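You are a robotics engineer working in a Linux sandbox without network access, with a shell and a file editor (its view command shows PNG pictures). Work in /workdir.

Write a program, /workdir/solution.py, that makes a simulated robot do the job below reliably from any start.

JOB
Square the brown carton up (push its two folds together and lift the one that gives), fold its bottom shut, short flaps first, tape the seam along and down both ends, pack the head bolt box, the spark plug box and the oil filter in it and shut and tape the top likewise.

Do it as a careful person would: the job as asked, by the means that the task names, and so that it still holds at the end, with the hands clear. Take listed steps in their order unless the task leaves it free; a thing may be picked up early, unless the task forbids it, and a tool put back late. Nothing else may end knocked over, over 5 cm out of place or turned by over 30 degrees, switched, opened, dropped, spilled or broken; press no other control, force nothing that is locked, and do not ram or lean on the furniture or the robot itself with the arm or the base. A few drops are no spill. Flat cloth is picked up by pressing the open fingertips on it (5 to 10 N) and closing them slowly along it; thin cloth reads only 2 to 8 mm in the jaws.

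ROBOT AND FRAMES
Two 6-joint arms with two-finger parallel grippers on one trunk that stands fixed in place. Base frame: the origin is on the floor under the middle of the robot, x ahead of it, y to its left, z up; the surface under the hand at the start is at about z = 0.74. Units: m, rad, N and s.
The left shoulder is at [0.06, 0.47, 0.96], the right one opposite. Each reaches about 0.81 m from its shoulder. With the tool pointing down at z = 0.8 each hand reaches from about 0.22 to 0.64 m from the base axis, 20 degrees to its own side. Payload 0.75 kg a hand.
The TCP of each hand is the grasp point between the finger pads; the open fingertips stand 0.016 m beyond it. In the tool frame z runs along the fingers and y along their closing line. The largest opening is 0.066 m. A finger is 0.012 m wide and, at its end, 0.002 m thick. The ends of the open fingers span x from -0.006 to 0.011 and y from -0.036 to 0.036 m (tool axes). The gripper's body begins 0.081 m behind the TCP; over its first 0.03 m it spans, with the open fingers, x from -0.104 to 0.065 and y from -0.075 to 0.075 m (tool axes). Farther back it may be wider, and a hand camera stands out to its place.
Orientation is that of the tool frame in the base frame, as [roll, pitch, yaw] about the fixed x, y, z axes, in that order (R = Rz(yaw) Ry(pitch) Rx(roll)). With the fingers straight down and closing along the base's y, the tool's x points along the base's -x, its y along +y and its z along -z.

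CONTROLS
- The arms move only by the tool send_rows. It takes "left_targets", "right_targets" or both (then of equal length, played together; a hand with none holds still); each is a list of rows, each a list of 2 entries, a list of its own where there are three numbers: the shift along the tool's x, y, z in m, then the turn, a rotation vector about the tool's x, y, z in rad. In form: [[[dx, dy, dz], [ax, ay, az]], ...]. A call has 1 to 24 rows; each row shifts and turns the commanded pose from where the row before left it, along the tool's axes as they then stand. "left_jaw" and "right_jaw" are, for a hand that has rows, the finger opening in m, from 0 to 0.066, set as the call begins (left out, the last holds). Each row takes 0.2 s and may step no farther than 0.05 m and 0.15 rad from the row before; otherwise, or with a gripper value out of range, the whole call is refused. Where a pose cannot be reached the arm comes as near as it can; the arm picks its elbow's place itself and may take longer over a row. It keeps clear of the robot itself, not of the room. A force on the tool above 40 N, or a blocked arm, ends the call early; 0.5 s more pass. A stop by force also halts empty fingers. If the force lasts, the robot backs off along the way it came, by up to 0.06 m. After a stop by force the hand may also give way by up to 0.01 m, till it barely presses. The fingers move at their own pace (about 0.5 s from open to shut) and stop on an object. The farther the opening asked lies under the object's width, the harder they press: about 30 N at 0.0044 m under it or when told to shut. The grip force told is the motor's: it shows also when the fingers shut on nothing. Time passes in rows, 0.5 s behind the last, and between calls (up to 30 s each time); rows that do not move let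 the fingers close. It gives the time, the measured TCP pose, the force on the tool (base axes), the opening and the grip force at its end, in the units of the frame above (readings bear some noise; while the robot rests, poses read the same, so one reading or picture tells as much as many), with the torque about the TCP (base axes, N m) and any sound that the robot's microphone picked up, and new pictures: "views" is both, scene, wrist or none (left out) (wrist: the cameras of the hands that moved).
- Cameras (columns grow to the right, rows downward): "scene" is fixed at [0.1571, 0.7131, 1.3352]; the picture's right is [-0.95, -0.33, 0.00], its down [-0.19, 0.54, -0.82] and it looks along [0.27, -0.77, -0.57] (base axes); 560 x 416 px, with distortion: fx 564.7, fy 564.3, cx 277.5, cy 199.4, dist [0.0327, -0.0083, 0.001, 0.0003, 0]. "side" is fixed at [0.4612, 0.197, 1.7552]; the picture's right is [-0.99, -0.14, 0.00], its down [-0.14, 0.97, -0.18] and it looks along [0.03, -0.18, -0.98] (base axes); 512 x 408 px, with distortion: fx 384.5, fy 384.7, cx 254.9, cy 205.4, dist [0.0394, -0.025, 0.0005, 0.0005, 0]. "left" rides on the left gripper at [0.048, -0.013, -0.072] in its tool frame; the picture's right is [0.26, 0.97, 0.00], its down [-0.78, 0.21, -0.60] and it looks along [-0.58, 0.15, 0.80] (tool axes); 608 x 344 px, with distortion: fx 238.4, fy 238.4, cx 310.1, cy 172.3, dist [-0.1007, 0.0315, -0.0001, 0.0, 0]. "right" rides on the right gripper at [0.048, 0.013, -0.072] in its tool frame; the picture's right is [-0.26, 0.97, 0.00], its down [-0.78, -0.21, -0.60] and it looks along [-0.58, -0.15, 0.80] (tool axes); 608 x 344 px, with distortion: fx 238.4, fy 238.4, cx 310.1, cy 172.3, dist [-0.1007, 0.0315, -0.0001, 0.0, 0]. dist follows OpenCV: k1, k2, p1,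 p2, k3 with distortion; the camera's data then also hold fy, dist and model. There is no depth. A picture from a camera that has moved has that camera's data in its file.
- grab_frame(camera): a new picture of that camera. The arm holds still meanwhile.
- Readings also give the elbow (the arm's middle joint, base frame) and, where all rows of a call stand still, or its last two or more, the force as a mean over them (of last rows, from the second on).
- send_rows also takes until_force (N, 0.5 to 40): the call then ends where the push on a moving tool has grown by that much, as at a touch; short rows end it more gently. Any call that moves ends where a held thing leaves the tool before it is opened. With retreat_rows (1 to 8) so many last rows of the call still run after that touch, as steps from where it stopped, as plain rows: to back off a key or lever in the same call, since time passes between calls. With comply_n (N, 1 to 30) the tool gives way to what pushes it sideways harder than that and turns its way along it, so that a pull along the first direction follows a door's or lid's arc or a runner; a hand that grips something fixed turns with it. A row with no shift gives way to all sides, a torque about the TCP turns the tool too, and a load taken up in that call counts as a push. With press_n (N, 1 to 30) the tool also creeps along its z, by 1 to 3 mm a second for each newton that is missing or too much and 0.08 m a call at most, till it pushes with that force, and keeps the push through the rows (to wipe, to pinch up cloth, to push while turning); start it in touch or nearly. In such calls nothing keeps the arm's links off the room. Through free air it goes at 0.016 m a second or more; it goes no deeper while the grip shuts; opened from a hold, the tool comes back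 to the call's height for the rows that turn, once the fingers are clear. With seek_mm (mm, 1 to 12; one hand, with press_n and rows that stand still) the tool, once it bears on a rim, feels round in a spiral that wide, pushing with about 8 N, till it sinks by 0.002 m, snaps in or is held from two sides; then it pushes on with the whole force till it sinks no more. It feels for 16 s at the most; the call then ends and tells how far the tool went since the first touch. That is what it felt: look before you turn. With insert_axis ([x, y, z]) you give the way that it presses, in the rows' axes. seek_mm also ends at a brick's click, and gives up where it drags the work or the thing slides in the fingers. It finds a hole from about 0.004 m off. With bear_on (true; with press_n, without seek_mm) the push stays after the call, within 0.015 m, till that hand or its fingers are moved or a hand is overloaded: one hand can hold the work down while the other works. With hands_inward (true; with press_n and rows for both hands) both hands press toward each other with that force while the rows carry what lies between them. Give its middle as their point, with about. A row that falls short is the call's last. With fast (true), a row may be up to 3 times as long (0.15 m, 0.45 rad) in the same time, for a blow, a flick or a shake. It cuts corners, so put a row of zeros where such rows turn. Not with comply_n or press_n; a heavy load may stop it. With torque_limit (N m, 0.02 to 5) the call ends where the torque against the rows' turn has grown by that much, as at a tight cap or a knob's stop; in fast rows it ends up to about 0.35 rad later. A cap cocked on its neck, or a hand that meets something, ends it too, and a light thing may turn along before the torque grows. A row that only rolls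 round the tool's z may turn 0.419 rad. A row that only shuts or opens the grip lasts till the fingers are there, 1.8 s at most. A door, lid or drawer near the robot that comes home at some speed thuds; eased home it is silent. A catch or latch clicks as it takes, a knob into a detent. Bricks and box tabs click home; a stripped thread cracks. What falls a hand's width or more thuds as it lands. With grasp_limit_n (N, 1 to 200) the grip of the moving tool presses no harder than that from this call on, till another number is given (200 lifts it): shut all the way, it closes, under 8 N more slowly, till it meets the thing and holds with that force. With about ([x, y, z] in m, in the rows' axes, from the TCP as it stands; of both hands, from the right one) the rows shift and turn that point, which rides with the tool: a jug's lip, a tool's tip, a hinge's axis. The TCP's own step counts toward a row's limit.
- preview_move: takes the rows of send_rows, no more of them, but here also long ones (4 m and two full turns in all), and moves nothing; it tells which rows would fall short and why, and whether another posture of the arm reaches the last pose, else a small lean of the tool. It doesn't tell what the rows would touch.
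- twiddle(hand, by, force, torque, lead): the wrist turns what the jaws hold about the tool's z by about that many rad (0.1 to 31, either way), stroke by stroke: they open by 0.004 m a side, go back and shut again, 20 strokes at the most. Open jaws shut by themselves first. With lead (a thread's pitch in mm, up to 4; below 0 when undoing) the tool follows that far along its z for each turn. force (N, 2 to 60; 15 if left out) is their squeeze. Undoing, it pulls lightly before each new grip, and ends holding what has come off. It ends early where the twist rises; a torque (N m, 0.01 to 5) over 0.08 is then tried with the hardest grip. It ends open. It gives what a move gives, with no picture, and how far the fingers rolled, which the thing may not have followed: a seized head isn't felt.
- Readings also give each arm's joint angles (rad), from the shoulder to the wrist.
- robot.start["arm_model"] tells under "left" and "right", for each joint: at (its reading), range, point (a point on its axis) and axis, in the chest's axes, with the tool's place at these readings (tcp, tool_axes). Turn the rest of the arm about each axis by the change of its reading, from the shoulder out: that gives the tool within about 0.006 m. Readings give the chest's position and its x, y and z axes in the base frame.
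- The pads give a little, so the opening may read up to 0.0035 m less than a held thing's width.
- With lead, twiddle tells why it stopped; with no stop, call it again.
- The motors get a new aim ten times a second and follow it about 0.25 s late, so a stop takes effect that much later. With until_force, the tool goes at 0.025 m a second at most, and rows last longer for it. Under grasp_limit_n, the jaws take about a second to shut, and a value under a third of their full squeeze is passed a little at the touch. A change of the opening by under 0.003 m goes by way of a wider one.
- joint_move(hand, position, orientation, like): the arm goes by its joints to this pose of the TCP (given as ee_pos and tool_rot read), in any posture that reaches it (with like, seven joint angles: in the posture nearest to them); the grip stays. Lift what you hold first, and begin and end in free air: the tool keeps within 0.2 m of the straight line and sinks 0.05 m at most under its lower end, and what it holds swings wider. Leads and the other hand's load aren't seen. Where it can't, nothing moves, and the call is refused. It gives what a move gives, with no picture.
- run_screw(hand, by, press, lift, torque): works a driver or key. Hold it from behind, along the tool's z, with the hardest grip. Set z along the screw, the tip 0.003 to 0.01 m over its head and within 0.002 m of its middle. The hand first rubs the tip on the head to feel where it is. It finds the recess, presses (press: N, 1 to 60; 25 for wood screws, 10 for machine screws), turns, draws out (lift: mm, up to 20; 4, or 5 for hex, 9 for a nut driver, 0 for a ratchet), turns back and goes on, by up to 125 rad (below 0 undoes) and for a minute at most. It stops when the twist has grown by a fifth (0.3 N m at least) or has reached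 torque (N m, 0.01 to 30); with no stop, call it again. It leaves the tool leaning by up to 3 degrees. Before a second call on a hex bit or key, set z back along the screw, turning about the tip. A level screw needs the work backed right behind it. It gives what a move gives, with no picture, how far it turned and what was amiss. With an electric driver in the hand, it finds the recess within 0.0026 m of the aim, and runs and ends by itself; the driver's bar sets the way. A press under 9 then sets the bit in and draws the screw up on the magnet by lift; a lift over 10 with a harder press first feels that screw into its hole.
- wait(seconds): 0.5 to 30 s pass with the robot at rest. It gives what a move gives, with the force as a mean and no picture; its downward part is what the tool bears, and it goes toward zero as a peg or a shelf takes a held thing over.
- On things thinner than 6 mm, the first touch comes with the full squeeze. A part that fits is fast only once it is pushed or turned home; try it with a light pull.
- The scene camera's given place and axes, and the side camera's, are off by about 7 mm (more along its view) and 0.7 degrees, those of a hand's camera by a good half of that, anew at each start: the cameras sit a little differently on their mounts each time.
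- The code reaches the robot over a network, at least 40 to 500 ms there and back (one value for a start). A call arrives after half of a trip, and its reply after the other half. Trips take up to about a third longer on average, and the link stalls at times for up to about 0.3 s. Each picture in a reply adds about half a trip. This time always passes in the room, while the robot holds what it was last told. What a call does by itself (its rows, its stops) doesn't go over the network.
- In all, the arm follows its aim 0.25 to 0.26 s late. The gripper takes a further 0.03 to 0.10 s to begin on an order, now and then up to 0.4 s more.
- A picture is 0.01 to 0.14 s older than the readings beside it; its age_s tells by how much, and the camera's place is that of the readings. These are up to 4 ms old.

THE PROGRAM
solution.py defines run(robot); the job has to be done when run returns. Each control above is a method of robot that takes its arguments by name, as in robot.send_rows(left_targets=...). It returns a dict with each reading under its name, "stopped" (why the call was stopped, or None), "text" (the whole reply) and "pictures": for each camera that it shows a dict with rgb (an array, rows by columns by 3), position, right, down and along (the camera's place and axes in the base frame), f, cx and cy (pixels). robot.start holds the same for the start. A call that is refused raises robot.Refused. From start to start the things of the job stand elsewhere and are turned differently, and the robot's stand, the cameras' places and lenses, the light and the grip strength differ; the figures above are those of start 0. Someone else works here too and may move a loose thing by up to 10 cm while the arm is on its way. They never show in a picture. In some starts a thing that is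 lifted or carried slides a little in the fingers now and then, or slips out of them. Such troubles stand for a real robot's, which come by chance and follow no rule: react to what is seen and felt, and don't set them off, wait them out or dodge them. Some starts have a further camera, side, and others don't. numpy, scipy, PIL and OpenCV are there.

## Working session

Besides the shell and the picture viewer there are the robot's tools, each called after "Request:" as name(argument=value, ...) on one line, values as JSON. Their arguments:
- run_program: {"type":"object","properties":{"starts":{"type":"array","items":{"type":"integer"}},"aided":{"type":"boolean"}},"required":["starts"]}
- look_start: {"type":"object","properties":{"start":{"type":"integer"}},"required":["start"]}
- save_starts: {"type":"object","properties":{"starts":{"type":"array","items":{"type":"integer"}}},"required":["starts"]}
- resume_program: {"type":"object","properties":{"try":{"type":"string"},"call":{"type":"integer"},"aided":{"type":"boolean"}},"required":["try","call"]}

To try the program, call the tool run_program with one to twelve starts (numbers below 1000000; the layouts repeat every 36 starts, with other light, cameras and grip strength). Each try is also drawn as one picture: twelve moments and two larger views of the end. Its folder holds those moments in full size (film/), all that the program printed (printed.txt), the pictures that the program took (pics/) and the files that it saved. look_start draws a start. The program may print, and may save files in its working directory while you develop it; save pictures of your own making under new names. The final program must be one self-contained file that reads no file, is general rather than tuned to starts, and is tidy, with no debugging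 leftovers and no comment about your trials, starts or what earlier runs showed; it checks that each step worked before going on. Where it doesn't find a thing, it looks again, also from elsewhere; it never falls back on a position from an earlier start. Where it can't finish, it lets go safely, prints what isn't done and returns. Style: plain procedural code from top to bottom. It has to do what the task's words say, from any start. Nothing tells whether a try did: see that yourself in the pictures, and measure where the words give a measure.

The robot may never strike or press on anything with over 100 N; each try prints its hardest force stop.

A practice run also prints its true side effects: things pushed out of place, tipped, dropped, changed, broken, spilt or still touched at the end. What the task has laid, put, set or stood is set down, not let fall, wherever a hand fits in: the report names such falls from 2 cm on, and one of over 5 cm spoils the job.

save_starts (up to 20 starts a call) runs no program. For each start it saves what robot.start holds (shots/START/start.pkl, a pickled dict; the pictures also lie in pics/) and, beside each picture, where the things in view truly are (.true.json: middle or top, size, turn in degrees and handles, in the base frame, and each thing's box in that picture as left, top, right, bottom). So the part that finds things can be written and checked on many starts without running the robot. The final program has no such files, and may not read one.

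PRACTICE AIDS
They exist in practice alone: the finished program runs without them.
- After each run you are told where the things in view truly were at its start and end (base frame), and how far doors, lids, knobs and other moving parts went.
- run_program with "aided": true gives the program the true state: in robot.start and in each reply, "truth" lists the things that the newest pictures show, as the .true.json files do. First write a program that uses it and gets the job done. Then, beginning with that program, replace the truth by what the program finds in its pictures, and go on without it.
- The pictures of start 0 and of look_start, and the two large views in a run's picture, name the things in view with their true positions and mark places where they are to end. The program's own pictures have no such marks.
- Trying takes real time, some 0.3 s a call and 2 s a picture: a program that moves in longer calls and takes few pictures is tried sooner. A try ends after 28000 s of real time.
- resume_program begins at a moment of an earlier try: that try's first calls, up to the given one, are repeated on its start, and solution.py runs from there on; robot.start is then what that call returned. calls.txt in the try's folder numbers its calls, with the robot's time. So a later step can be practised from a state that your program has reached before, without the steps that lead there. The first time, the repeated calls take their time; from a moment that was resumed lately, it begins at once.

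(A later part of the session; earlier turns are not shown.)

```bash
cd /workdir && cat src/e_looking.py src/j_job.py dev/hooks.py
```

```text
# ---------------------------------------------------------------- finding the things

AREA = {'left': vec(0.47, 0.17, 0), 'right': vec(0.47, -0.47, 0)}


def viewpoints(hand, target, span):
    """Joint angles at which a hand's camera sees a target from above, clear of its fingers."""
    R = pointing(*np.array(list(product(range(-150, 181, 30), (85, 68, 52, 38), range(0, 360, 45)))).T)
    sight, lens = np.moveaxis(apply(R, [(-0.40, 0.11 * SIDE[hand], 0.91), (0.048, -0.013 * SIDE[hand], -0.072)]), 1, 0)
    T = (shift(target - span * sight - lens) @ R)[sight[:, 2] < -0.6]
    q, margin = [np.concatenate(both) for both in zip(joints(hand, T, 1), joints(hand, T, -1))]
    q = q[margin > 0.15]
    q = q[room(hand, q, WIDE, moving=(OTHER[hand],) * (not ARM[OTHER[hand]]['busy'])) > 0.04]
    return q if len(q) > 12 or span > 0.7 else viewpoints(hand, target, span + 0.05)


def look(hand, target, span, earlier=(), steep=0.5, toward=0 * EZ):
    """Takes a picture of a target from a handy place, unlike those of the earlier views and with nothing in between."""
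    q = viewpoints(hand, target, span)
    lens = apply(forward(hand, q)[0], [(0.048, 0, -0.072)])[:, 0]
    sight = unit(target - lens)
    line = lens[:, None] + (target - lens)[:, None] * np.linspace(0, 0.85, 8)[:, None]
    cost = np.abs(q - ARM[hand]['q']).max(1) + 1.5 * (q[:, 4] * bend_of(hand) < 0) + 8 * steep * (1 + sight[:, 2])
    cost += 40 * np.maximum(0.08 - distance_to_arm(line, OTHER[hand]).min(1), 0)
    cost += 3 * (room(hand, q, WIDE) < 0.04) - 20 * np.minimum(sight @ toward, 0.5)
    if 'carton' in JOB and distance(target, [(JOB['carton'], vec(LONG, SHORT, 0.25) / 2)]) > 0.01:
        cost += 100 * np.maximum(0.04 - distance(line, OBSTACLES['carton']).min(1), 0)
    for view in earlier:
        cost += 15 * np.maximum(sight @ unit(target - origin(eye(view))) - 0.75, 0)
    for k in np.argsort(cost)[:4]:
        try:
            travel(hand, q[k])
            break
        except RuntimeError as trouble:
            print('Taking another viewpoint:', trouble)
    return take(hand)


def tour(hand, target):
    """Six pictures of a target, in postures as unlike as can be."""
    q = viewpoints(hand, target, 0.35)
    q = q[room(hand, q, WIDE) > 0.045]
    traits = np.column_stack([2 * q[:, :3], 0.6 * forward(hand, q)[0][:, :3, :3].reshape(-1, 9), 0.5 * np.sign(q[:, 4])])
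    chosen = [np.abs(q - ARM[hand]['q']).sum(1).argmin()]
    while len(chosen) < 6:
        chosen.append(np.linalg.norm(traits[:, None] - traits[chosen], axis=-1).min(1).argmax())
    views = []
    while chosen:
        k = chosen.pop(np.abs(q[chosen] - ARM[hand]['q']).max(1).argmin())
        try:
            travel(hand, q[k])
        except RuntimeError as trouble:
            print('Leaving out a viewpoint:', trouble)
        views.append(take(hand))
    return views


def calibrate(views, place):
    """Fits the flat carton's place, the arms' joint offsets and the cameras' mounts to the views.

    Takes them into use, and says so, if the pictures agree with them.
    """
    names = HANDS + ('scene',)
    arm = [0.02, 0.02, 0.02, 0.04, 0.04, 0.06] + [0.004] * 3 + [0.007] * 3
    spread = [0.03, 0.03, 5] + arm + arm + [0.001] * 6 + [0.007, 0.007] + [0.012] * 4

    def errors(figures):
        return dict(zip(names, figures[3:].reshape(3, 2, 6)))

    figures, _, share = fit(lambda figures: tube_shape([*figures[:3], 2]), views, np.r_[place, np.zeros(36)], spread, (30, 20, 12, 6, 3, 3),
                            lambda figures: [eye(view, *errors(figures)[view['name']]) for view in views])
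    dbg('calibrated', figures[:3], share, figures[3:] * 1000)
    if share < 0.85:
        return False
    for name, (offset, correction) in errors(figures).items():
        CAMERA[name]['correction'] = correction
        if name in HANDS:
            ARM[name]['offset'] = offset
            take_bearings(name)
            ARM[name]['aim'] = where(name)
    note_tube([*figures[:3], 2])
    return True


def survey():
    """Finds the flat carton, calibrates on it, and finds the parts and the tape gun."""
    OBSTACLES['unknown things'] = [(shift(0.45, 0, TABLE), vec(0.3, 0.8, 0.07))]
    note_leaflet(lying(0.58, 0, 0), 3)
    middle = vec(0.43, -0.15, TABLE)
    views = []
    for _ in range(4):
        for hand in HANDS:
            park(hand)
        scene = take('scene')
        for hand in HANDS:
            views.append(look(hand, middle, 0.45, views))
            park(hand)
        place = search(tube_shape((0, 0, 0, 2)), [scene] + views[-2:], vec(0.43, -0.12, -90), (0.2, 0.24), np.arange(-63, 64, 9), 0.02)
        taken = [scene]
        for hand in HANDS:
            taken += tour(hand, origin(on_its_side(*place, 2)))
            park(hand)
        if calibrate(taken, place):
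            break
    else:
        raise RuntimeError('the flat carton was not found')
    beyond = vec(0.72, -0.15, 0)
    taken.append(look('right', beyond + 0.82 * EZ, 0.42, steep=0))
    leaflet = search(leaflet_shape(lying(0, 0, 0)), taken, beyond, (0.18, 0.24), np.arange(-21, 22, 7), 0.02)
    dbg_leaflet(leaflet, taken)
    note_leaflet(lying(*leaflet) @ shift(-0.01, 0, 0), 0.44)
    park('right')
    overview = [scene, look('left', AREA['left'] + TABLE * EZ, 0.42, steep=1)]
    for name in GOODS:
        overview = find_thing(name, 'left', overview)
    bolts, can = origin(JOB['head bolt box']), origin(JOB['oil filter'])
    board = lying(*((bolts + can) / 2)[:2], heading(can - bolts) + 90)
    OBSTACLES['board'] = [(board, BOARD * vec(0.5, 0.53, 1))]
    find_thing('tape gun', 'right', [scene, look('right', AREA['right'] + TABLE * EZ, 0.4, steep=1)])
    del OBSTACLES['unknown things']
    JOB['near edge'] = min(block(T, half)[:, 0].min() for name in ('carton', 'board', 'tape gun') for T, half in OBSTACLES[name])


def resting(name, x, y, yaw):
    """The frame of a part or of the gun when it lies at a place."""
    if name == 'tape gun':
        return lying(x, y, yaw, TABLE + GUN_HEIGHT)
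    under = OBSTACLES.get('board', OBSTACLES['table']) + [(JOB['carton'], vec(LONG, SHORT, 0.3) / 2)]
    return lying(x, y, yaw, TABLE + BOARD[2] * (distance(vec(x, y, TABLE), under) < 0.005))


def thing_shape(name, T):
    return gun_shape(T) if name == 'tape gun' else good_shape(name, T)


def spot_thing(name, views, guess, reach):
    """Where a part or the gun best matches the views, and whether the newest of them show it surely."""
    yaws = np.zeros(1) if name == 'oil filter' else np.arange(-180, 180, 15)
    place = search(thing_shape(name, at(resting(name, *guess)[2, 3] * EZ, np.eye(4))), views, guess, reach, yaws, 0.012)
    height = resting(name, *place)[2, 3]
    place, doubt, share = fit(lambda place: thing_shape(name, lying(*place, height)), [view for view in views if view['name'] in HANDS][-2:],
                              place, (0.01, 0.01, 8), (8, 5, 3))
    dbg_thing(name, place, doubt, share)
    return place, share > 0.6 and doubt[:2].max() < 0.0012 and (name == 'oil filter' or doubt[2] < 1.5)


def find_thing(name, hand, views=()):
    """Finds a part or the gun in the views at hand, or else by looking closer and all round. Gives the views."""
    views = list(views)
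    known = name in JOB
    guess = place = place_of(JOB[name]) if known else AREA[hand]
    for corner in ((0, 0), (0, 0), (0, 0), (-1, -1), (0, 0), (1, 1), (0, 0), (-1, 1), (0, 0), (1, -1), (0, 0)):
        if views:
            place, sure = spot_thing(name, views[-3:], guess, 0.12 if known and len(views) < 3 else 0.28)
            if sure:
                note_thing(name, resting(name, *place))
                return views
        if any(corner):
            views.append(look(hand, vec(*(guess[:2] + 0.1 * vec(*corner)), TABLE), 0.42))
        else:
            views.append(look(hand, vec(*place[:2], TABLE + 0.03), 0.27, [view for view in views[-2:] if view['name'] == hand]))
    raise RuntimeError('the %s was not found' % name)


def check_thing(name, hand):
    """Takes a last look from where the hand is, and objects if a part or the gun has been moved."""
    known, height = place_of(JOB[name]), JOB[name][2, 3]
    for camera in (hand, 'scene'):
        place, _, share = fit(lambda place: thing_shape(name, lying(*place, height)), [take(camera)], known, (0.004, 0.004, 3), (12, 6, 3))
        dbg('LAST LOOK', name, camera, (place - known) * vec(1000, 1000, 1), share); dbg_save('last')
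        if share > (0.33 if camera == hand else 0.6) and np.linalg.norm(place[:2] - known[:2]) < 0.009:
            return
    raise RuntimeError('the %s has been moved' % name)


def find_carton(shape_of, guesses, spread):
    """The figures, beginning with x, y and yaw, of the carton's shape, starting from the likeliest of some guesses."""
    views = []
    target = origin(JOB['carton']) + 0.02 * EZ
    for _ in range(4):
        for hand in HANDS:
            if not ARM[hand]['busy']:
                views.append(look(hand, target, 0.33, views[-3:], steep=0.15))
        latest = views[-2:] + [take('scene')]
        results = [fit(shape_of, latest, guesses[0], spread, (16, 8, 4, 3))]
        for guess in guesses:
            if max(share for _, _, share in results) < 0.85:
                place = search(shape_of(np.r_[0, 0, 0, guess[3:]]), latest, np.array(guess[:3]), 0.14, np.arange(-50, 51, 10), 0.02)
                results.append(fit(shape_of, latest, np.r_[place, guess[3:]], spread, (16, 8, 4, 3)))
        figures, doubt, share = max(results, key=lambda result: result[2])
        dbg_carton(figures, doubt, share, len(results))
        if share > 0.7 and doubt[:2].max() < 0.002:
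            return figures
        target[:2] = figures[:2]
    raise RuntimeError('the carton was not found as it should be')


def find_tube():
    x, y, yaw, square = JOB['tube']
    guesses = [(x, y, yaw, angle) for angle in (square, 2, 30, 55, 80)]
    note_tube(find_carton(tube_shape, guesses, (0.02, 0.02, 6, 15)))


def find_standing():
    lower = JOB['lower']

    def state(figures):
        return standing(*figures[:3], lower), figures[3], figures[4:], lower

    guess = np.r_[place_of(JOB['carton']), JOB['square'], JOB['upper']]
    note_carton(*state(find_carton(lambda figures: carton_shape(*state(figures)), [guess], [0.02, 0.02, 6, 5] + [12] * 4)))


def check_carton(*cameras):
    """Takes a last look from where the hands are, and objects if the carton has been moved."""
    views = [take(name) for name in cameras + ('scene',)]
    known = place_of(JOB['carton'])
    about_origin = inverse(lying(*known, 0)) @ JOB['carton']

    def shape_of(place):
        return carton_shape(lying(*place, 0) @ about_origin, JOB['square'], JOB['upper'], JOB['lower'])

    place, _, share = fit(shape_of, views, known, (0.01, 0.01, 4), (14, 6, 4))
    if share < 0.5:
        place = search(shape_of((0, 0, 0)), views, known, 0.12, np.arange(-30, 31, 10), 0.02)
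        place, _, share = fit(shape_of, views, place, (0.02, 0.02, 6), (16, 8, 4))
    dbg_check(place - known, share)
    if share > 0.5 and (np.linalg.norm(place[:2] - known[:2]) > 0.007 or abs(place[2] - known[2]) > 4):
        note_carton(lying(*place, 0) @ about_origin, JOB['square'], JOB['upper'], JOB['lower'])
        raise RuntimeError('the carton has been moved')




# ---------------------------------------------------------------- the job

def shut_and_tape():
    fold_short_flaps()
    tape_seam()


def let_go():
    """After trouble: puts down what the hands hold and draws them clear."""
    stand_still(HANDS)
    for hand in HANDS:
        held = ARM[hand]['busy']
        if held == 'tape gun' and opening(hand) > 0.01:
            put_gun_back()
        elif held in GOODS and opening(hand) > 0.01:
            take_part_back(hand)
        elif opening(hand) > ARM[hand]['jaw'] + 0.002 or 0 < ARM[hand]['jaw'] < 0.02:
            set_jaws({hand: min(opening(hand) + 0.03, WIDE)})
        ARM[hand].update(busy=None, load=np.zeros((0, 4)))
        withdraw(hand)


def attempt(step, *arguments):
    """Does a step, and after trouble looks at the carton anew and goes on with it. Says whether it was done."""
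    for tried in range(5):
        try:
            if tried:
                let_go()
            if tried and 'near edge' in JOB:
                find_tube() if 'tube' in JOB else find_standing()
            step(*arguments)
            return True
        except (RuntimeError, ROBOT['robot'].Refused) as trouble:
            print('Trouble:', trouble)
            dbg('TROUBLE', traceback.format_exc())
    return False


STEPS = [('find the things', survey),
         ('square the carton up', square_up),
         ('stand it up', stand_up),
         ('shut and tape its bottom', shut_and_tape),
         ('turn it over', turn_over),
         ('open its top', make_ready_for_packing),
         *[('pack the ' + name, pack, name) for name in GOODS],
         ('shut and tape its top', shut_and_tape)]


def run(robot):
    start_arms(robot)
    dbg_resume(robot)
    for number, (_, *step) in enumerate(STEPS):
        if not attempt(*step):
            print('Not done:', ', '.join(words for words, *_ in STEPS[number:]))
            break
        dbg_mark('s%d' % DEV['step']); DEV['step'] += 1
    else:
        print('The carton is packed and taped.')
    try:
        let_go()
        for hand in HANDS:
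            park(hand)
    except (RuntimeError, robot.Refused) as trouble:
        print('The hands stay where they are:', trouble)
    dbg_end()
import pickle, base64, time, traceback, sys
DEV = {'log': None, 'n': 0, 'truth': {}, 't0': time.time(), 'step': 0}
def _f(v):
    if isinstance(v, np.ndarray):
        if v.shape == (4, 4): return 'T(%s|%s)' % (np.round(origin(v), 3), np.round(Rotation.from_matrix(v[:3, :3]).as_euler('xyz', degrees=True)).astype(int))
        return np.array2string(v, precision=3, suppress_small=True, max_line_width=300)
    if isinstance(v, (float, np.floating)): return '%.4g' % v
    if isinstance(v, (tuple, list)): return '(' + ' '.join(_f(x) for x in v) + ')'
    if isinstance(v, dict): return '{' + ' '.join('%s:%s' % (k, _f(x)) for k, x in v.items()) + '}'
    return str(v)
def dbg(*a):
    if DEV['log'] is None: DEV['log'] = open('log.txt', 'w') if 'OFFLINE' not in globals() else sys.stdout
    print(*[_f(x) for x in a], file=DEV['log'], flush=True)
def dbg_reply(paths):
    r = ROBOT['reply']
    extra = [l.split(' (the readings')[0] for l in r['text'].split('\n') if l and not l.startswith(('left_', 'right_', 'clock', 'chest', 'right joints', 'left joints', 'stops so'))]
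    s = '  .%d t%.0f' % (DEV['n'], r['clock'])
    for h in paths:
        DEV.setdefault('loads', []).append((h, joints(h, ARM[h]['command'], bend_of(h))[0], motor_joints(h, r), r[h + '_ft_force'], r[h + '_wrist_torque'], DEV['n']))
        m = where(h); a = forward(h, ARM[h]['q'])[0]
        s += ' %s %s e%s r%s F%s g%.1f' % (h[0], np.round(origin(m), 3), np.round((origin(m) - origin(a)) * 1000).astype(int), np.round(np.degrees(rotation_vector(m @ inverse(a)))).astype(int), np.round(r[h + '_ft_force']).astype(int), r[h + '_finger_gap'] * 1000)
    dbg(s, *extra)
class Counter:
    def __init__(s, r): s._r = r
    def __getattr__(s, k):
        v = getattr(s._r, k)
        if k in ('start', 'Refused'): return v
        def f(*a, **kw):
            DEV['n'] += 1; r = v(*a, **kw)
            DEV['fresh'] = {t['name']: t for t in r.get('truth') or []} or DEV.get('fresh', {})
            DEV['truth'].update(DEV['fresh'])
            return r
        return f
STATE = ('ARM', 'OBSTACLES', 'CAMERA', 'JOB')
def dbg_mark(name):
    st = {k: globals()[k] for k in STATE if k in globals()}
    st.update(step=DEV['step'] + (name[0] == 's' and name[1:].isdigit()), n=DEV['n'], name=name, truth=DEV['truth'], reply={k: v for k, v in ROBOT['reply'].items() if k not in ('pictures', 'truth')})
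    pickle.dump(st, open('mark_%s.pkl' % name, 'wb')); dbg('MARK', name, DEV['n'], 'real %.0f s' % (time.time() - DEV['t0']), 'cpu %.0f' % time.process_time())
def dbg_begin(robot):
    DEV['truth'].update({t['name']: t for t in robot.start.get('truth') or []})
    start_arms(Counter(robot))
    if not RESUME: return None
    st = min((pickle.loads(base64.b64decode(r)) for r in RESUME), key=lambda st: np.abs(vec(*st['reply']['left_ee_pos'], *st['reply']['right_ee_pos']) - vec(*robot.start['left_ee_pos'], *robot.start['right_ee_pos'])).sum()); DEV['n'] = st['n']; DEV['truth'].update(st['truth']); ROBOT['reply'] = st['reply']
    for k in STATE:
        if k in st: globals()[k].clear(); globals()[k].update(st[k])
    JOB.setdefault('packed', []); JOB['carton'][2, 3] > 0.79 and JOB['square'] > 80 and abs(JOB['carton'][2, 2]) > 0.9 and JOB.pop('tube', None) is None; DEV['step'] = st.get('step', 0)
    return st['name']
def dbg_truth(tag='', cam='side'):
    """an extra picture, only for the truth"""
    try: r = ROBOT['robot'].grab_frame(camera=cam)
    except Exception: r = ROBOT['robot'].grab_frame(camera='scene')
    dbg_state(tag)
def dbg_state(tag=''):
    T = DEV.get('fresh', {}); c = T.get('brown carton', {})
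    dbg('##', tag, c.get('centre'), c.get('yaw'), c.get('tilt'), ' '.join('%s=%d' % (''.join(w[0] for w in n[13:].replace(' flap', '').replace('bottom', 'B').replace('top', 'T').split()), t['now']) for n, t in sorted(T.items()) if 'now' in t))
def dbg_view(view): DEV.setdefault('views', []).append(dict({k: v for k, v in view.items() if k != 'colours'}, n=DEV['n'], truth=DEV.get('fresh')))
def dbg_draw(shape, view, T, edge, k=2):
    im = cv2.resize(view['rgb'], None, fx=k, fy=k, interpolation=cv2.INTER_CUBIC)
    for _, c in shape:
        n = len(c) // 2
        for i, j in [(a + o, (a + 1) % n + o) for o in (0, n) for a in range(n)] + ([(a, a + n) for a in range(n)] if n == 4 else []):
            P = np.linspace(c[i], c[j], 8)
            if (((P - origin(T)) @ axis(T, 2)) > 0.02).all():
                cv2.polylines(im, [np.clip((distort(view, flatten(T, P)) + 0.5) * k * 16 - 8, -1e5, 1e5).astype(np.int32)], False, (0, 255, 255), 1, cv2.LINE_AA, 4)
    if edge is not None:
        for p, e in zip(edge[3], misses(shape, [view], [T], [edge])[0]): cv2.circle(im, tuple(((p + 0.5) * k).astype(int).tolist()), 2, (0, 0, 255) if abs(e) < 2 else (255, 0, 0), -1)
    return im
def dbg_fit(shape, views, eyes, edges): DEV['fit'] = (shape, views, eyes, edges)
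def dbg_ims(k=2):
    shape, views, eyes, edges = DEV['fit']
    return [dbg_draw(shape, *a, k) for a in zip(views, eyes, edges)]
def dbg_gauge():
    return DEV.get('gauge', np.eye(4))
def dbg_save(tag):
    if 'OFFLINE' in globals(): return
    DEV['k'] = DEV.get('k', 0) + 1
    ims = dbg_ims(1); h = max(i.shape[0] for i in ims)
    cv2.imwrite('fit_%03d_%s.jpg' % (DEV['n'], tag.replace(' ', '')), np.hstack([np.pad(i, ((0, h - i.shape[0]), (0, 0), (0, 0))) for i in ims[-3:]])[:, :, ::-1])
def dbg_thing(name, place, doubt, share):
    t = DEV['truth'].get(name if name != 'tape gun' else 'red tape gun')
    dbg('THING', name, place, 'doubt', doubt * vec(1000, 1000, 1), 'share', share, 'true', t and (t['centre'], t['yaw'], t.get('tilt'))); dbg_save(name)
def dbg_carton(figures, doubt, share, n):
    dbg('CARTON', figures, 'doubt', np.round(doubt * np.r_[1000, 1000, np.ones(len(doubt) - 2)], 1), 'share', share, 'fits', n); dbg_state(); dbg_save('carton')
def dbg_check(d, share):
    dbg('CHECK', d * vec(1000, 1000, 1), 'share', share); dbg_save('check')
def stages(robot, steps):
    at = dbg_begin(robot); names = [n for n, _ in steps]
    try:
        for n, f in steps[names.index(at) + 1 if at else 0:]:
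            f(); dbg_mark(n)
    except Exception:
        dbg(traceback.format_exc()); print(traceback.format_exc()[-300:])
    pickle.dump(DEV.get('loads', []), open('loads.pkl', 'wb'))
    pickle.dump(DEV.get('views', [])[-40:], open('views.pkl', 'wb'))
def dbg_leaflet(place, views):
    t = DEV['truth'].get('leaflet')
    dbg('LEAFLET', place, origin(lying(*place) @ shift(0.0965, 0, 0))[:2], 'true', t and (t['centre'], t['yaw'] + 90), match(probes(leaflet_shape(lying(0, 0, 0))), lying(*place, 0)[None], views))
def dbg_gun(tag):
    dbg_truth(tag); g = DEV['fresh'].get('red tape gun')
    if not g: return
    W = where('right'); c, h = vec(*g['centre']), vec(*g['handles'][0]); I = inverse(W)
    s = '   gun in tool c %s h %s' % (np.round(apply(I, c) * 1000), np.round(apply(I, h) * 1000))
    if 'held' in JOB:
        G = W @ gun_in_hand(JOB['held']); C = inverse(JOB['carton'])
        u = axis(JOB['carton'], 0); d = unit(c - h); y = unit(u - d * (u @ d)); a = np.arctan2(0.017, 0.094); gx = d * np.cos(a) - y * np.sin(a); gy = d * np.sin(a) + y * np.cos(a); ro = c + 0.1415 * gx - 0.05 * gy
        if 'gauge' not in JOB and 'brown carton left wall' in DEV['truth']:
            t = DEV['truth']['brown carton']; b = t['yaw'] + DEV['truth']['brown carton left wall']['now']
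            JOB['gauge'] = (origin(JOB['carton']) - vec(*t['centre']) - 0.077 * vec(cos(b), sin(b), 0)) * vec(1, 1, 0)
        ro = ro + JOB.get('gauge', 0)
        f = lambda p: np.round((apply(C, p) * vec(-1, 1, 1) - LID * EZ) * 1000)
        s += ' roller true %s model %s lean %.0f model %.0f' % (f(ro), f(apply(G, ROLLER)), np.degrees(np.arctan2(gx @ u, -gx[2])), np.degrees(np.arctan2(axis(G, 0) @ u, -axis(G, 0)[2])))
    dbg(s, g['yaw'], g['tilt'])
def dbg_part(name, hand, tag):
    r = ROBOT['robot'].grab_frame(camera=hand); g = DEV['fresh'].get(name)
    if not g: dbg('PART', name, tag, 'unseen'); return
    c = vec(*g['centre']) + JOB.get('gauge', 0)
    dbg('PART', name[:5], hand, tag, g['centre'], g['yaw'], g.get('tilt'), 'in tool', np.round(apply(inverse(where(hand)), c) * 1000), 'in carton', np.round(apply(inverse(JOB['carton']), c) * 1000), 'gap', opening(hand) * 1000)

def dbg_resume(robot):
    if dbg_begin(robot): del STEPS[:DEV['step']]
    if 'LAST' in globals(): del STEPS[LAST + 1 - DEV['step']:]
def dbg_end():
    pickle.dump(DEV.get('views', [])[-40:], open('views.pkl', 'wb')); dbg('END', ROBOT['reply']['clock'])
```

```bash
cd /workdir && cat src/f_carton.py src/g_flaps.py
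```

```text
# ---------------------------------------------------------------- squaring the carton up

# The angles through which the carton opens, and how far the right hand is sent past its fold. Only a flat carton needs force.
OPENING = vec(2, 2, 3, 8, 14, 21, 30, 39, 48, 57, 66, 75, 85)
SQUEEZE = vec(6, 14, 31, 31, 29, 26, 22, 18, 13, 8, 5, 3, 3) / 1000


def opening_stages(tube, share):
    """The angles through which the lying carton opens, and its lower wall's frame as the left hand slides it along."""
    angles = np.maximum(OPENING, tube[3])
    return angles, lying(*tube[:3]) @ shift(share * SHORT * (cos(tube[3]) - cos(85)) * np.interp(angles, (66, 85), (0, 1)), 0, 0)


def left_fold_way(tube, share, slant, dip, spin):
    """The shut fingers lie on the table like a chisel and push the left fold."""
    angles, frames = opening_stages(tube, share)
    past = np.r_[-0.02, -0.014, -0.012, np.full(13, 0.004)] - 0.002 - 0.006 * abs(sin(slant))
    heights = np.r_[0.07, 0.022, 0.008, np.interp(angles, (16, 35), (0, 0.003))]
    dips = np.interp(np.r_[0, 0, 0, angles], (45, 85), (dip, min(dip, 45)))
    return fingertip(frames[[0, 0, 0, *range(13)]] @ shift(past - LONG / 2, 0, heights) @ pointing(slant, dips, spin))


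def upper_fold(angles):
    return np.stack([LONG / 2 + SHORT * cos(angles), 0 * angles, CARD + SHORT * sin(angles)], -1)


def right_fold_way(tube, share, spin):
    """The outer of the open fingers lifts the right fold; then the inner one bears on the top and bends it over."""
    angles, frames = opening_stages(tube, share)
    stages = np.r_[[angles[0]] * 3, angles]
    past = np.r_[-0.018, -0.014, -0.012, SQUEEZE if tube[3] < 12 else np.full(13, 0.003)]
    drop = 0.0014 + 0.009 * sin(stages) - np.r_[0.07, 0.016, np.zeros(14)]
    outer = -np.sign(spin)
    lift = fingertip(frames[[0, 0, 0, *range(13)]] @ shift(upper_fold(stages)) @ shift(-past, 0, -drop) @ pointing(180, 70, spin), outer, WIDE)
    over = np.linspace(85, 137, 12)
    dips = np.minimum(78 + (over - 85) / 3, 88)
    bend = fingertip(frames[-1] @ shift(upper_fold(over) + vec(-0.0625, 0, -0.006)) @ pointing(180, dips, spin), -outer, WIDE)
    return np.concatenate([lift, bend])


def plan_opening(tube):
    """Plans for opening the carton where it lies, and their mark, which also covers standing it up."""
    top = (-np.inf, None)
    for share in (0.7, 0.45, 0.9, 0.2):
        right = best('right', lambda spin: right_fold_way(tube, share, spin), [(0, 90), (0, -90)], WIDE, ('table',), ('carton',))
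        frame = opening_stages(tube, share)[1][-1]
        opened = [*place_of(frame), 80]
        swept = np.vstack([rim_points(carton_boxes(on_its_side(*place_of(frame), angle), angle)) for angle in (85, 135)])
        mark = min(right['mark'], clearance(swept, ('carton',)) / 0.015)
        if mark > top[0]:
            options = [(abs(slant) / 150 + (64 - dip) / 40, slant, dip, spin) for slant in (0, 15, 30, -15) for dip in (64, 58, 50) for spin in (90, -90)]
            left = best('left', lambda *choice: left_fold_way(tube, share, *choice), options, 0, ('table',), ('carton',))
            mark = min(mark, left['mark'])
            if mark > top[0]:
                mark = min(mark, worst(plan_standing(opened)[0]))
                top = max(top, (mark, {'left': left, 'right': right}, opened), key=lambda option: option[0])
        if top[0] > 0.7:
            break
    return top


def edge_way(hand, places, across, slant, dip, spin):
    """The shut fingers hold the left or the right edge of the flat carton while it slides through its places."""
    frames = lying(*places[[0, 0, 0, *range(len(places)), -1, -1]].T)
    gaps = np.r_[0.014, 0.013, 0.012, np.full(len(places), -0.003), 0.008, 0.012] - 0.003 * (abs(across) > WALL / 2)
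    heights = np.r_[0.09, 0.025, 0.01, np.zeros(len(places)), 0.003, 0.08]
    return fingertip(frames @ shift(SHORT / 2, across, heights) @ turn('z', 90 - 90 * SIDE[hand])
                     @ shift(-(LONG + SHORT) / 2 - gaps, 0, 0) @ pointing(slant, dip, spin))


def plan_sliding(places):
    options = [(abs(across) + abs(slant) / 400 + abs(dip - 72) / 300, across, slant, dip, spin)
               for across in (0, -0.04, 0.04, -0.08, 0.08, -0.11, 0.11) for slant in (0, 35, -35) for dip in (72, 88, 55) for spin in (90, -90)]
    return {hand: best(hand, lambda *choice: edge_way(hand, places, *choice), options, 0, ('table',), ('carton',)) for hand in HANDS}


def plan_new_place(mark):
    """Plans for sliding the flat carton to a place with more room and reach to open it, and that place."""
    here = JOB['tube'][:3]
    outline_points = rim_points(carton_boxes(on_its_side(0, 0, 0, 2), 2))
    tightest = min(clearance(apply(lying(*here, 0), outline_points), ('carton',)), 0.01) - 0.002
    places = np.array(list(product(np.arange(JOB['near edge'] + 0.045, 0.48, 0.02), np.arange(-0.26, 0.03, 0.02), range(-102, -60, 8))))
    costs = (4 * np.linalg.norm(places[:, :2] - vec(0.38, -0.07), axis=1) + np.linalg.norm(places[:, :2] - here[:2], axis=1)
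             + np.abs(places[:, 2] + 86) / 150 + 4 * np.maximum(JOB['near edge'] + 0.09 - places[:, 0], 0))
    top, chosen, tried = mark + 0.1, (None, None), 0
    for place in places[np.argsort(costs)]:
        if top > 0.7 - tried / 200 or tried > 80:
            break
        path = np.linspace(here, place, 5)
        swept = apply(lying(*path.T, 0), outline_points)
        if clearance(swept[-1], ('carton',)) > 0.012 and clearance(swept, ('carton',)) > tightest:
            mark, tried = plan_opening([*place, 2])[0], tried + 1
            if mark > top:
                plans = plan_sliding(path)
                if min(mark, 3 * worst(plans)) > top:
                    top, chosen = min(mark, 3 * worst(plans)), (plans, place)
    dbg('drag', here, top, chosen[1])
    return chosen


def feel_table(plans, above):
    """Lowers the hands beside the flat carton. Gives their ways, fitted so that they meet it so far above the table."""
    approach(plans)
    glide(part_of(plans, 1, 2), 0.02)
    check_carton(*HANDS)
    glide(part_of(plans, 2, 3), 0.01)
    met = feel({hand: -EZ for hand in HANDS}, 0.022, 0.002)
    if len(met) < 2:
        raise RuntimeError('the table was not felt')
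    return {hand: shift((origin(met[hand]) - origin(way[3]) + above[hand])[2] * EZ) @ way for hand, way in part_of(plans, 0).items()}


def slide(plans, place):
    ways = feel_table(plans, {'left': 0.0005, 'right': 0.004})
    press({hand: [at(origin(way[2]) * vec(1, 1, 0) + origin(way[3]) * EZ, way[2]), way[3]] for hand, way in ways.items()}, 0.004)
    press({hand: way[4:-2] for hand, way in ways.items()}, 0.012)
    press({hand: way[-2:] for hand, way in ways.items()}, 0.015)
    note_tube([*place, 2])


def break_open(plans, along):
    """Pushes the folds of the flat carton together and lifts the right one, which gives only if pushed at its very middle."""
    ways = feel_table(plans, {'left': -0.0005, 'right': 0.0085})
    wanted = origin(ways['right'][3])[2]
    for more in (0, 0.001, -0.001, 0.0018, 0):
        for _ in range(4):
            press({hand: [shift(0.003 * EZ) @ way[2]] for hand, way in ways.items()})
            glide({hand: way[2:3] if hand == 'right' else [shift(0, 0, -0.006) @ way[2]] for hand, way in ways.items()})
            press({hand: way[3:4] for hand, way in ways.items()}, 0.003)
            astray = origin(where('right'))[2] - wanted - more
            dbg('tip height', astray + more + 0.0085)
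            if abs(astray) < 0.0008:
                break
            ways['right'] = shift(-0.7 * astray * EZ) @ ways['right']
        press({hand: way[4:8] for hand, way in ways.items()}, 0.005)
        force = -lag('right') @ along
        dbg_truth('squeezed %.0f' % (force * 1000))
        if force < 0.008:
            raise RuntimeError('a finger slipped off its fold')
        press({hand: way[8:10] for hand, way in ways.items()}, 0.008)
        dbg_truth('lifted %.0f' % (-lag('right') @ along * 1000))
        if -lag('right') @ along < 0.024:
            return ways
        press({hand: way[3:4] for hand, way in ways.items()}, 0.012)
    raise RuntimeError('neither fold gave')


def open_carton(plans, opened):
    """Opens the lying carton, and bends its walls past square so that they stay open."""
    along = axis(JOB['carton'], 0)
    if JOB['square'] < 12:
        ways = break_open(plans, along)
    else:
        approach(plans)
        press(part_of(plans, 1, 10), 0.012)
        ways = part_of(plans, 0)
    press({hand: way[10:14] for hand, way in ways.items()}, 0.012)
    press({hand: way[14:16] for hand, way in ways.items()}, 0.006)
    dbg_truth('square')
    note_tube([*opened[:3], 85])
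    bend = plans['right']['way'][16:]
    press({'right': bend[:1]}, 0.005)
    glide({'left': [aim('left', -0.03 * along), aim('left', 0.16 * EZ - 0.1 * along)]})
    press({'right': bend[1:]}, 0.015)
    dbg_truth('bent')
    wait(20)
    press({'right': shift(0.008 * EZ) @ bend[-2:1:-1]}, 0.015)
    glide({'right': [aim('right', 0.04 * EZ)]})
    note_tube(opened)


def square_up():
    for _ in range(4):
        if JOB['square'] > 65:
            return
        mark, plans, opened = plan_opening(JOB['tube'])
        dbg('opening', JOB['tube'], mark)
        sliding, place = plan_new_place(mark) if mark < 0.5 and JOB['square'] < 12 else (None, None)
        if sliding:
            slide(sliding, place)
        else:
            open_carton(plans, opened)
        withdraw(*HANDS)
        find_tube()
    if JOB['square'] <= 65:
        raise RuntimeError('the carton has not stayed open')


# ---------------------------------------------------------------- carrying the carton between the hands

def end_wall_way(hand, poses, facing, tilts, spin):
    """The open fingertips press on an end wall while the carton goes through its poses.

    They lie across the wall, turned by `facing`, and the hand leans by `tilts` about the line between them.
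    """
    order = [0, 0, 0, *range(len(poses)), -1, -1]
    tilts = np.broadcast_to(tilts, len(poses))[order]
    gaps = np.r_[0.035, 0.022, 0.006, np.full(len(poses), -0.009), 0.02, 0.035] + 0.006 * np.abs(sin(tilts))
    raised = shift(0, 0, np.r_[0.07, np.zeros(len(poses) + 3), 0.05])
    return fingertip(raised @ poses[order] @ turn('x', facing) @ turn('z', 90 - 90 * SIDE[hand]) @ shift(-END_WALL - gaps, 0, 0) @ pointing(0, tilts, spin))


def plan_carry(poses, facing, tilt_options):
    plans = {}
    for hand in HANDS:
        options = [(cost + spin / 1800, tilts, spin) for cost, tilts in tilt_options for spin in (0, 180)]
        plans[hand] = best(hand, lambda *choice: end_wall_way(hand, poses, facing, *choice), options, WIDE, (), ('carton',))
    return plans


def carry(plans):
    approach(plans)
    glide(part_of(plans, 1, 2), 0.02)
    check_carton(*HANDS)
    glide(part_of(plans, 2, 3), 0.01)
    press(part_of(plans, 3, 4), 0.004)
    across = unit(origin(aim('right')) - origin(aim('left')))
    dbg('gripped', lag('left') @ across, -lag('right') @ across)
    if (lag('left') - lag('right')) @ across < 0.007:
        raise RuntimeError('the carton is not between the hands')
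    press(part_of(plans, 4, -3), 0.02)
    dbg_truth('carried')
    press(part_of(plans, -3, -2), 0.008)
    press(part_of(plans, -2, -1), 0.005)
    glide(part_of(plans, -1))


def plan_standing(tube):
    """Plans for rolling the opened carton onto its top flaps, and the pose that it ends in."""
    start = on_its_side(*tube[:3], 90) @ shift(SHORT / 2 * cos(tube[3]), 0, 0)
    x, y, yaw = place_of(start)
    end = standing(max(x, JOB['near edge'] + 0.06), y, yaw, UPRIGHT)
    rolls = np.arange(90, -1, -15)
    rolling = lying(np.linspace(x, end[0, 3], 7), y, yaw, TABLE + 0.165) @ turn('x', rolls)
    poses = np.concatenate([[start], rolling, [shift(0, 0, 0.012) @ end, shift(0, 0, -0.001) @ end]]) @ shift(0, 0.021, 0)
    rolled = np.r_[0, np.linspace(0, 1, 7), 1, 1]
    tilt_options = [(abs(first - 30) / 300 + abs(last - 22) / 300, first + (last - first) * rolled) for first in (20, 30, 40) for last in (10, 22, 35)]
    return plan_carry(poses, -45, tilt_options), end


def stand_up():
    if 'tube' not in JOB:
        return
    square_up()
    plans, end = plan_standing(JOB['tube'])
    carry(plans)
    del JOB['tube']
    note_carton(end, 85, UPRIGHT, UPRIGHT)
    withdraw(*HANDS)
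    find_standing()


def plan_move(end):
    """Plans for taking the upright carton to another pose, and their mark. With parts in it, it slides."""
    start = JOB['carton']
    places = np.linspace(place_of(start), place_of(end), 7)
    poses = np.concatenate([[start], lying(*places.T, start[2, 3] + 0.012 * (not JOB['packed'])), [shift(0, 0, -0.001) @ end]])
    swept = apply(poses, rim_points(carton_boxes(np.eye(4), JOB['square'], JOB['upper'], JOB['lower'])))
    plans = plan_carry(poses @ shift(0, 0, 0.008), 0, [(abs(dip - 30) / 100, dip) for dip in (10, 20, 30, 40)])
    return plans, min(worst(plans), clearance(swept[2:], ('carton',)) / 0.015)


def choose_place(marks, wish, lower, top=-1):
    """The carton's pose near a wished place whose least mark is good and above `top`, or None."""
    places = np.array(list(product(np.arange(0.33, 0.5, 0.02), np.arange(-0.29, 0.02, 0.02), range(-114, -30, 8))))
    places = places[places[:, 0] > JOB['near edge'] + 0.035]
    chosen = None
    for tried, place in enumerate(places[np.argsort(np.linalg.norm((places - wish) * vec(1, 1, 0.004), axis=1))]):
        if top > max(0.6 if chosen is None else 0.9 - tried / 150, 0.25):
            break
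        T, mark = standing(*place, lower), np.inf
        for mark_of in marks:
            if mark > top:
                mark = min(mark, mark_of(T))
        if mark > top:
            top, chosen = mark, T
    dbg('place', None if chosen is None else place_of(chosen), top, tried)
    return chosen


def bring_carton(marks, wish):
    """Takes the carton to a place with good marks for what comes next, unless it stands in one."""
    for _ in range(3):
        end = choose_place(marks + [lambda T: plan_move(T)[1]], wish, JOB['lower'], max(min(mark(JOB['carton']) for mark in marks), -1) + 0.2)
        if end is None:
            return
        carry(plan_move(end)[0])
        note_carton(end, JOB['square'], JOB['upper'], JOB['lower'])
        withdraw(*HANDS)
        find_standing()


def plan_turning_over(end):
    """Plans for lifting the carton, rolling it over in the air and setting it down on its bottom, and their mark."""
    start = JOB['carton']
    places = np.linspace(place_of(start), place_of(end), 4)[[0, 1, 2] + [3] * 13]
    tilts = cos(np.r_[np.zeros(4), np.linspace(0, 180, 13), 180, 180])
    options = [(abs(first - 30) / 300 + abs(last - 34) / 300, tilts * np.where(tilts > 0, first, last)) for first in (15, 30, 40) for last in (25, 34, 40)]
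    top = (None, -np.inf)
    for way_round in (1, -1):
        rolls = turn('x', way_round * np.r_[np.zeros(4), np.linspace(0, 180, 13), 180, 180])
        poses = np.concatenate([[start], lying(*places.T, TABLE + 0.168), [shift(0, 0, 0.012) @ end, shift(0, 0, -0.001) @ end]]) @ rolls
        swept = apply(poses, rim_points(carton_boxes(np.eye(4), JOB['square'], JOB['upper'], JOB['lower'])))
        plans = plan_carry(poses @ shift(0, 0, -0.005), 0, options)
        top = max(top, (plans, min(worst(plans), clearance(swept[2:], ('carton',)) / 0.015)), key=lambda option: option[1])
    return top


def turn_over():
    if JOB['lower'].any():
        return
    end = choose_place([lambda T: worst(plan_spreading(T)), lambda T: plan_turning_over(T)[1]], vec(0.39, -0.09, -82), SHUT)
    if end is None:
        raise RuntimeError('there is no room to turn the carton over')
    carry(plan_turning_over(end)[0])
    note_carton(end, 180 - JOB['square'], UPRIGHT, SHUT)
    withdraw(*HANDS)
    find_standing()



# ---------------------------------------------------------------- the flaps

PINCH_JAW = 0.06
TAPING_PLACE = vec(0.39, -0.16, -42)


def short_flap_way(hand, T, dip, spin):
    """The inner finger folds a short flap in, while the outer one comes down outside its wall."""
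    angles = np.arange(0, 91, 10)
    radii = 0.06 - 0.028 * angles / 90
    inward = np.r_[-0.05, -0.025, radii * sin(angles) - 0.004 * cos(angles), 0.032]
    upward = np.r_[0.065, 0.06, radii * cos(angles) + 0.004 * sin(angles), -0.007]
    hinge = T @ turn('z', 90 - 90 * SIDE[hand]) @ shift(SHORT_HINGE)
    return fingertip(hinge @ shift(inward, 0, upward) @ pointing(0, dip, spin), np.sign(spin), PINCH_JAW)


def plan_short_flaps(T):
    return {hand: best(hand, lambda spin: short_flap_way(hand, T, 65, spin), [(0, 90), (0, -90)], PINCH_JAW, (), ('carton',)) for hand in HANDS}


def pinched_angle(hand):
    """How far a short flap is bent, by the inner fingertip's depth and its distance from the one outside the wall."""
    depth = (origin(JOB['carton']) + SHORT_HINGE - apply(where(hand), FINGER_END * EZ))[2] - opening(hand) / 2 * cos(65)
    return 97 + heading(vec(opening(hand) * sin(65) - CARD / 2, depth))


def fold_short_flaps():
    """Folds both short flaps in at once, and pinches their creases. They spring back by nearly half the angle."""
    if JOB['upper'][:2].min() > 82:
        return
    bring_carton([taping_mark, lambda T: worst(plan_short_flaps(T)), lambda T: worst(plan_long_flaps(T))], TAPING_PLACE)
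    plans = plan_short_flaps(JOB['carton'])
    approach(plans)
    glide(part_of(plans, 1, 2), 0.02)
    check_carton(*HANDS)
    press(part_of(plans, 2), 0.012)
    settle(*HANDS)
    for deeper in (0.003, 0.007, 0.011, 0.015):
        loose = [hand for hand in HANDS if deeper < 0.005 or pinched_angle(hand) < 154]
        for _ in range(2 * bool(loose)):
            set_jaws(dict.fromkeys(loose, 0.012))
        if loose:
            press({hand: [shift(-deeper * EZ) @ plans[hand]['way'][-1]] for hand in loose}, 0.003)
        dbg_truth('pinched %s' % [round(pinched_angle(hand)) for hand in HANDS])
    wait(20)
    resting_angles = [0.57 * pinched_angle(hand) for hand in HANDS]
    set_jaws(dict.fromkeys(HANDS, 0.05))
    glide({hand: [aim(hand, -0.12 * axis(aim(hand), 2))] for hand in HANDS}, 0.015)
    note_carton(JOB['carton'], JOB['square'], [*resting_angles, *JOB['upper'][2:]], JOB['lower'])
    withdraw(*HANDS)
    find_standing()
    if JOB['upper'][:2].min() < 78:
        raise RuntimeError('the short flaps do not stay down')


def long_flap_way(hand, T, first, slant, dip, spin):
    """The shut fingers push a long flap shut from the angle `first`. One that hangs outward is taken by its edge."""
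    angles = np.r_[first, first, np.linspace(first, 90, 12)]
    bent = np.maximum(angles, 0)
    R = pointing(slant, dip, spin)
    normals = np.column_stack([0 * bent, cos(bent), sin(bent)])
    off = CARD / 2 + np.abs(normals @ R[:3, :2]) @ vec(0.006, 0.002) + np.r_[0.03, 0.024, np.zeros(12)]
    short_of_edge = 0.0136 + 0.0004 * np.maximum(angles - 60, 0)
    edges = FLAP * np.column_stack([0 * bent, -sin(angles), cos(angles)])
    tips = edges - short_of_edge[:, None] * np.column_stack([0 * bent, -sin(bent), cos(bent)]) + off[:, None] * normals
    tips[0, 2] += 0.07
    return fingertip(T @ turn('z', 90 - 90 * SIDE[hand]) @ shift(LONG_HINGE * vec(1, -1, 1) + tips) @ R)


def plan_long_flaps(T):
    options = [(abs(slant + 20) / 150 + (dip - 42) / 100, slant, dip, spin) for slant in (-20, -12, -32) for dip in (42, 52) for spin in (90, -90)]
    return {hand: best(hand, lambda *choice: long_flap_way(hand, T, min(*JOB['upper'][2:], 30), *choice), options, 0, (), ('carton',)) for hand in HANDS}


def fold_long_flaps():
    """Shuts both long flaps at once and holds them for a while. They spring half open again."""
    bring_carton([taping_mark, lambda T: worst(plan_long_flaps(T))], TAPING_PLACE)
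    plans = plan_long_flaps(JOB['carton'])
    approach(plans)
    glide(part_of(plans, 1, 2), 0.02)
    check_carton(*HANDS)
    for first, last in ((2, 4), (4, 5), (5, 6), (6, 8), (8, 11), (11, 14)):
        press(part_of(plans, first, last), 0.012)
        dbg('shutting', (lag('right') - lag('left')) @ axis(JOB['carton'], 1))
        if (lag('right') - lag('left')) @ axis(JOB['carton'], 1) > 0.032:
            glide(part_of(plans, 1, 2), 0.015)
            note_carton(JOB['carton'], JOB['square'], [70, 70, *JOB['upper'][2:]], JOB['lower'])
            raise RuntimeError('the long flaps catch on the short ones')
    feel(dict.fromkeys(HANDS, -EZ), 0.02, 0.003, 0.002)
    dbg_truth('shut')
    wait(15)
    glide({hand: [way[-1], way[-3], way[-6], way[-6], shift(0.05 * EZ) @ way[-7]] for hand, way in part_of(plans, 0).items()}, 0.015)
    note_carton(JOB['carton'], 90, [*JOB['upper'][:2], 53, 53], JOB['lower'])
    withdraw(*HANDS)
    find_standing()



def spreading_way(hand, T, slant, dip):
    """The shut fingers push a long flap outward from the inside, until it points below its hinge."""
    angles = np.r_[0, 0, np.linspace(0, -114, 13)]
    R = pointing(np.interp(-angles, (0, 90), (slant, slant - 30)), dip, -90)
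    tips = turn('x', angles) @ shift(0, -0.008 - np.r_[0.016, 0.016, np.zeros(13)], 0.055)
    return fingertip(T @ turn('z', 90 - 90 * SIDE[hand]) @ shift(LONG_HINGE * vec(1, -1, 1) + origin(tips) + np.outer(np.r_[0.07, np.zeros(14)], EZ)) @ R)


def plan_spreading(T):
    options = [(abs(slant - 20) / 150 + abs(dip - 60) / 100, slant, dip) for slant in (20, 10, 30) for dip in (60, 52, 68)]
    return {hand: best(hand, lambda *choice: spreading_way(hand, T, *choice), options, 0, (), ('carton',)) for hand in HANDS}


def spread_long_flaps():
    """Bends both long top flaps outward at once, to make room for a hand in the carton."""
    for _ in range(3):
        if JOB['upper'][2:].max() < -48:
            return
        bring_carton([lambda T: worst(plan_spreading(T))], vec(0.39, -0.09, -82))
        plans = plan_spreading(JOB['carton'])
        approach(plans)
        check_carton(*HANDS)
        glide(part_of(plans, 1, 2), 0.015)
        press(part_of(plans, 2, 8), 0.01)
        dbg_truth('spreading')
        press(part_of(plans, 8), 0.01)
        settle(*HANDS)
        dbg_truth('spread')
        wait(20)
        glide({hand: [*way[-2:6:-1], shift(0.07 * EZ) @ way[7]] for hand, way in part_of(plans, 0).items()}, 0.015)
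        note_carton(JOB['carton'], JOB['square'], [*JOB['upper'][:2], -65, -65], JOB['lower'])
        withdraw(*HANDS)
        find_standing()
```

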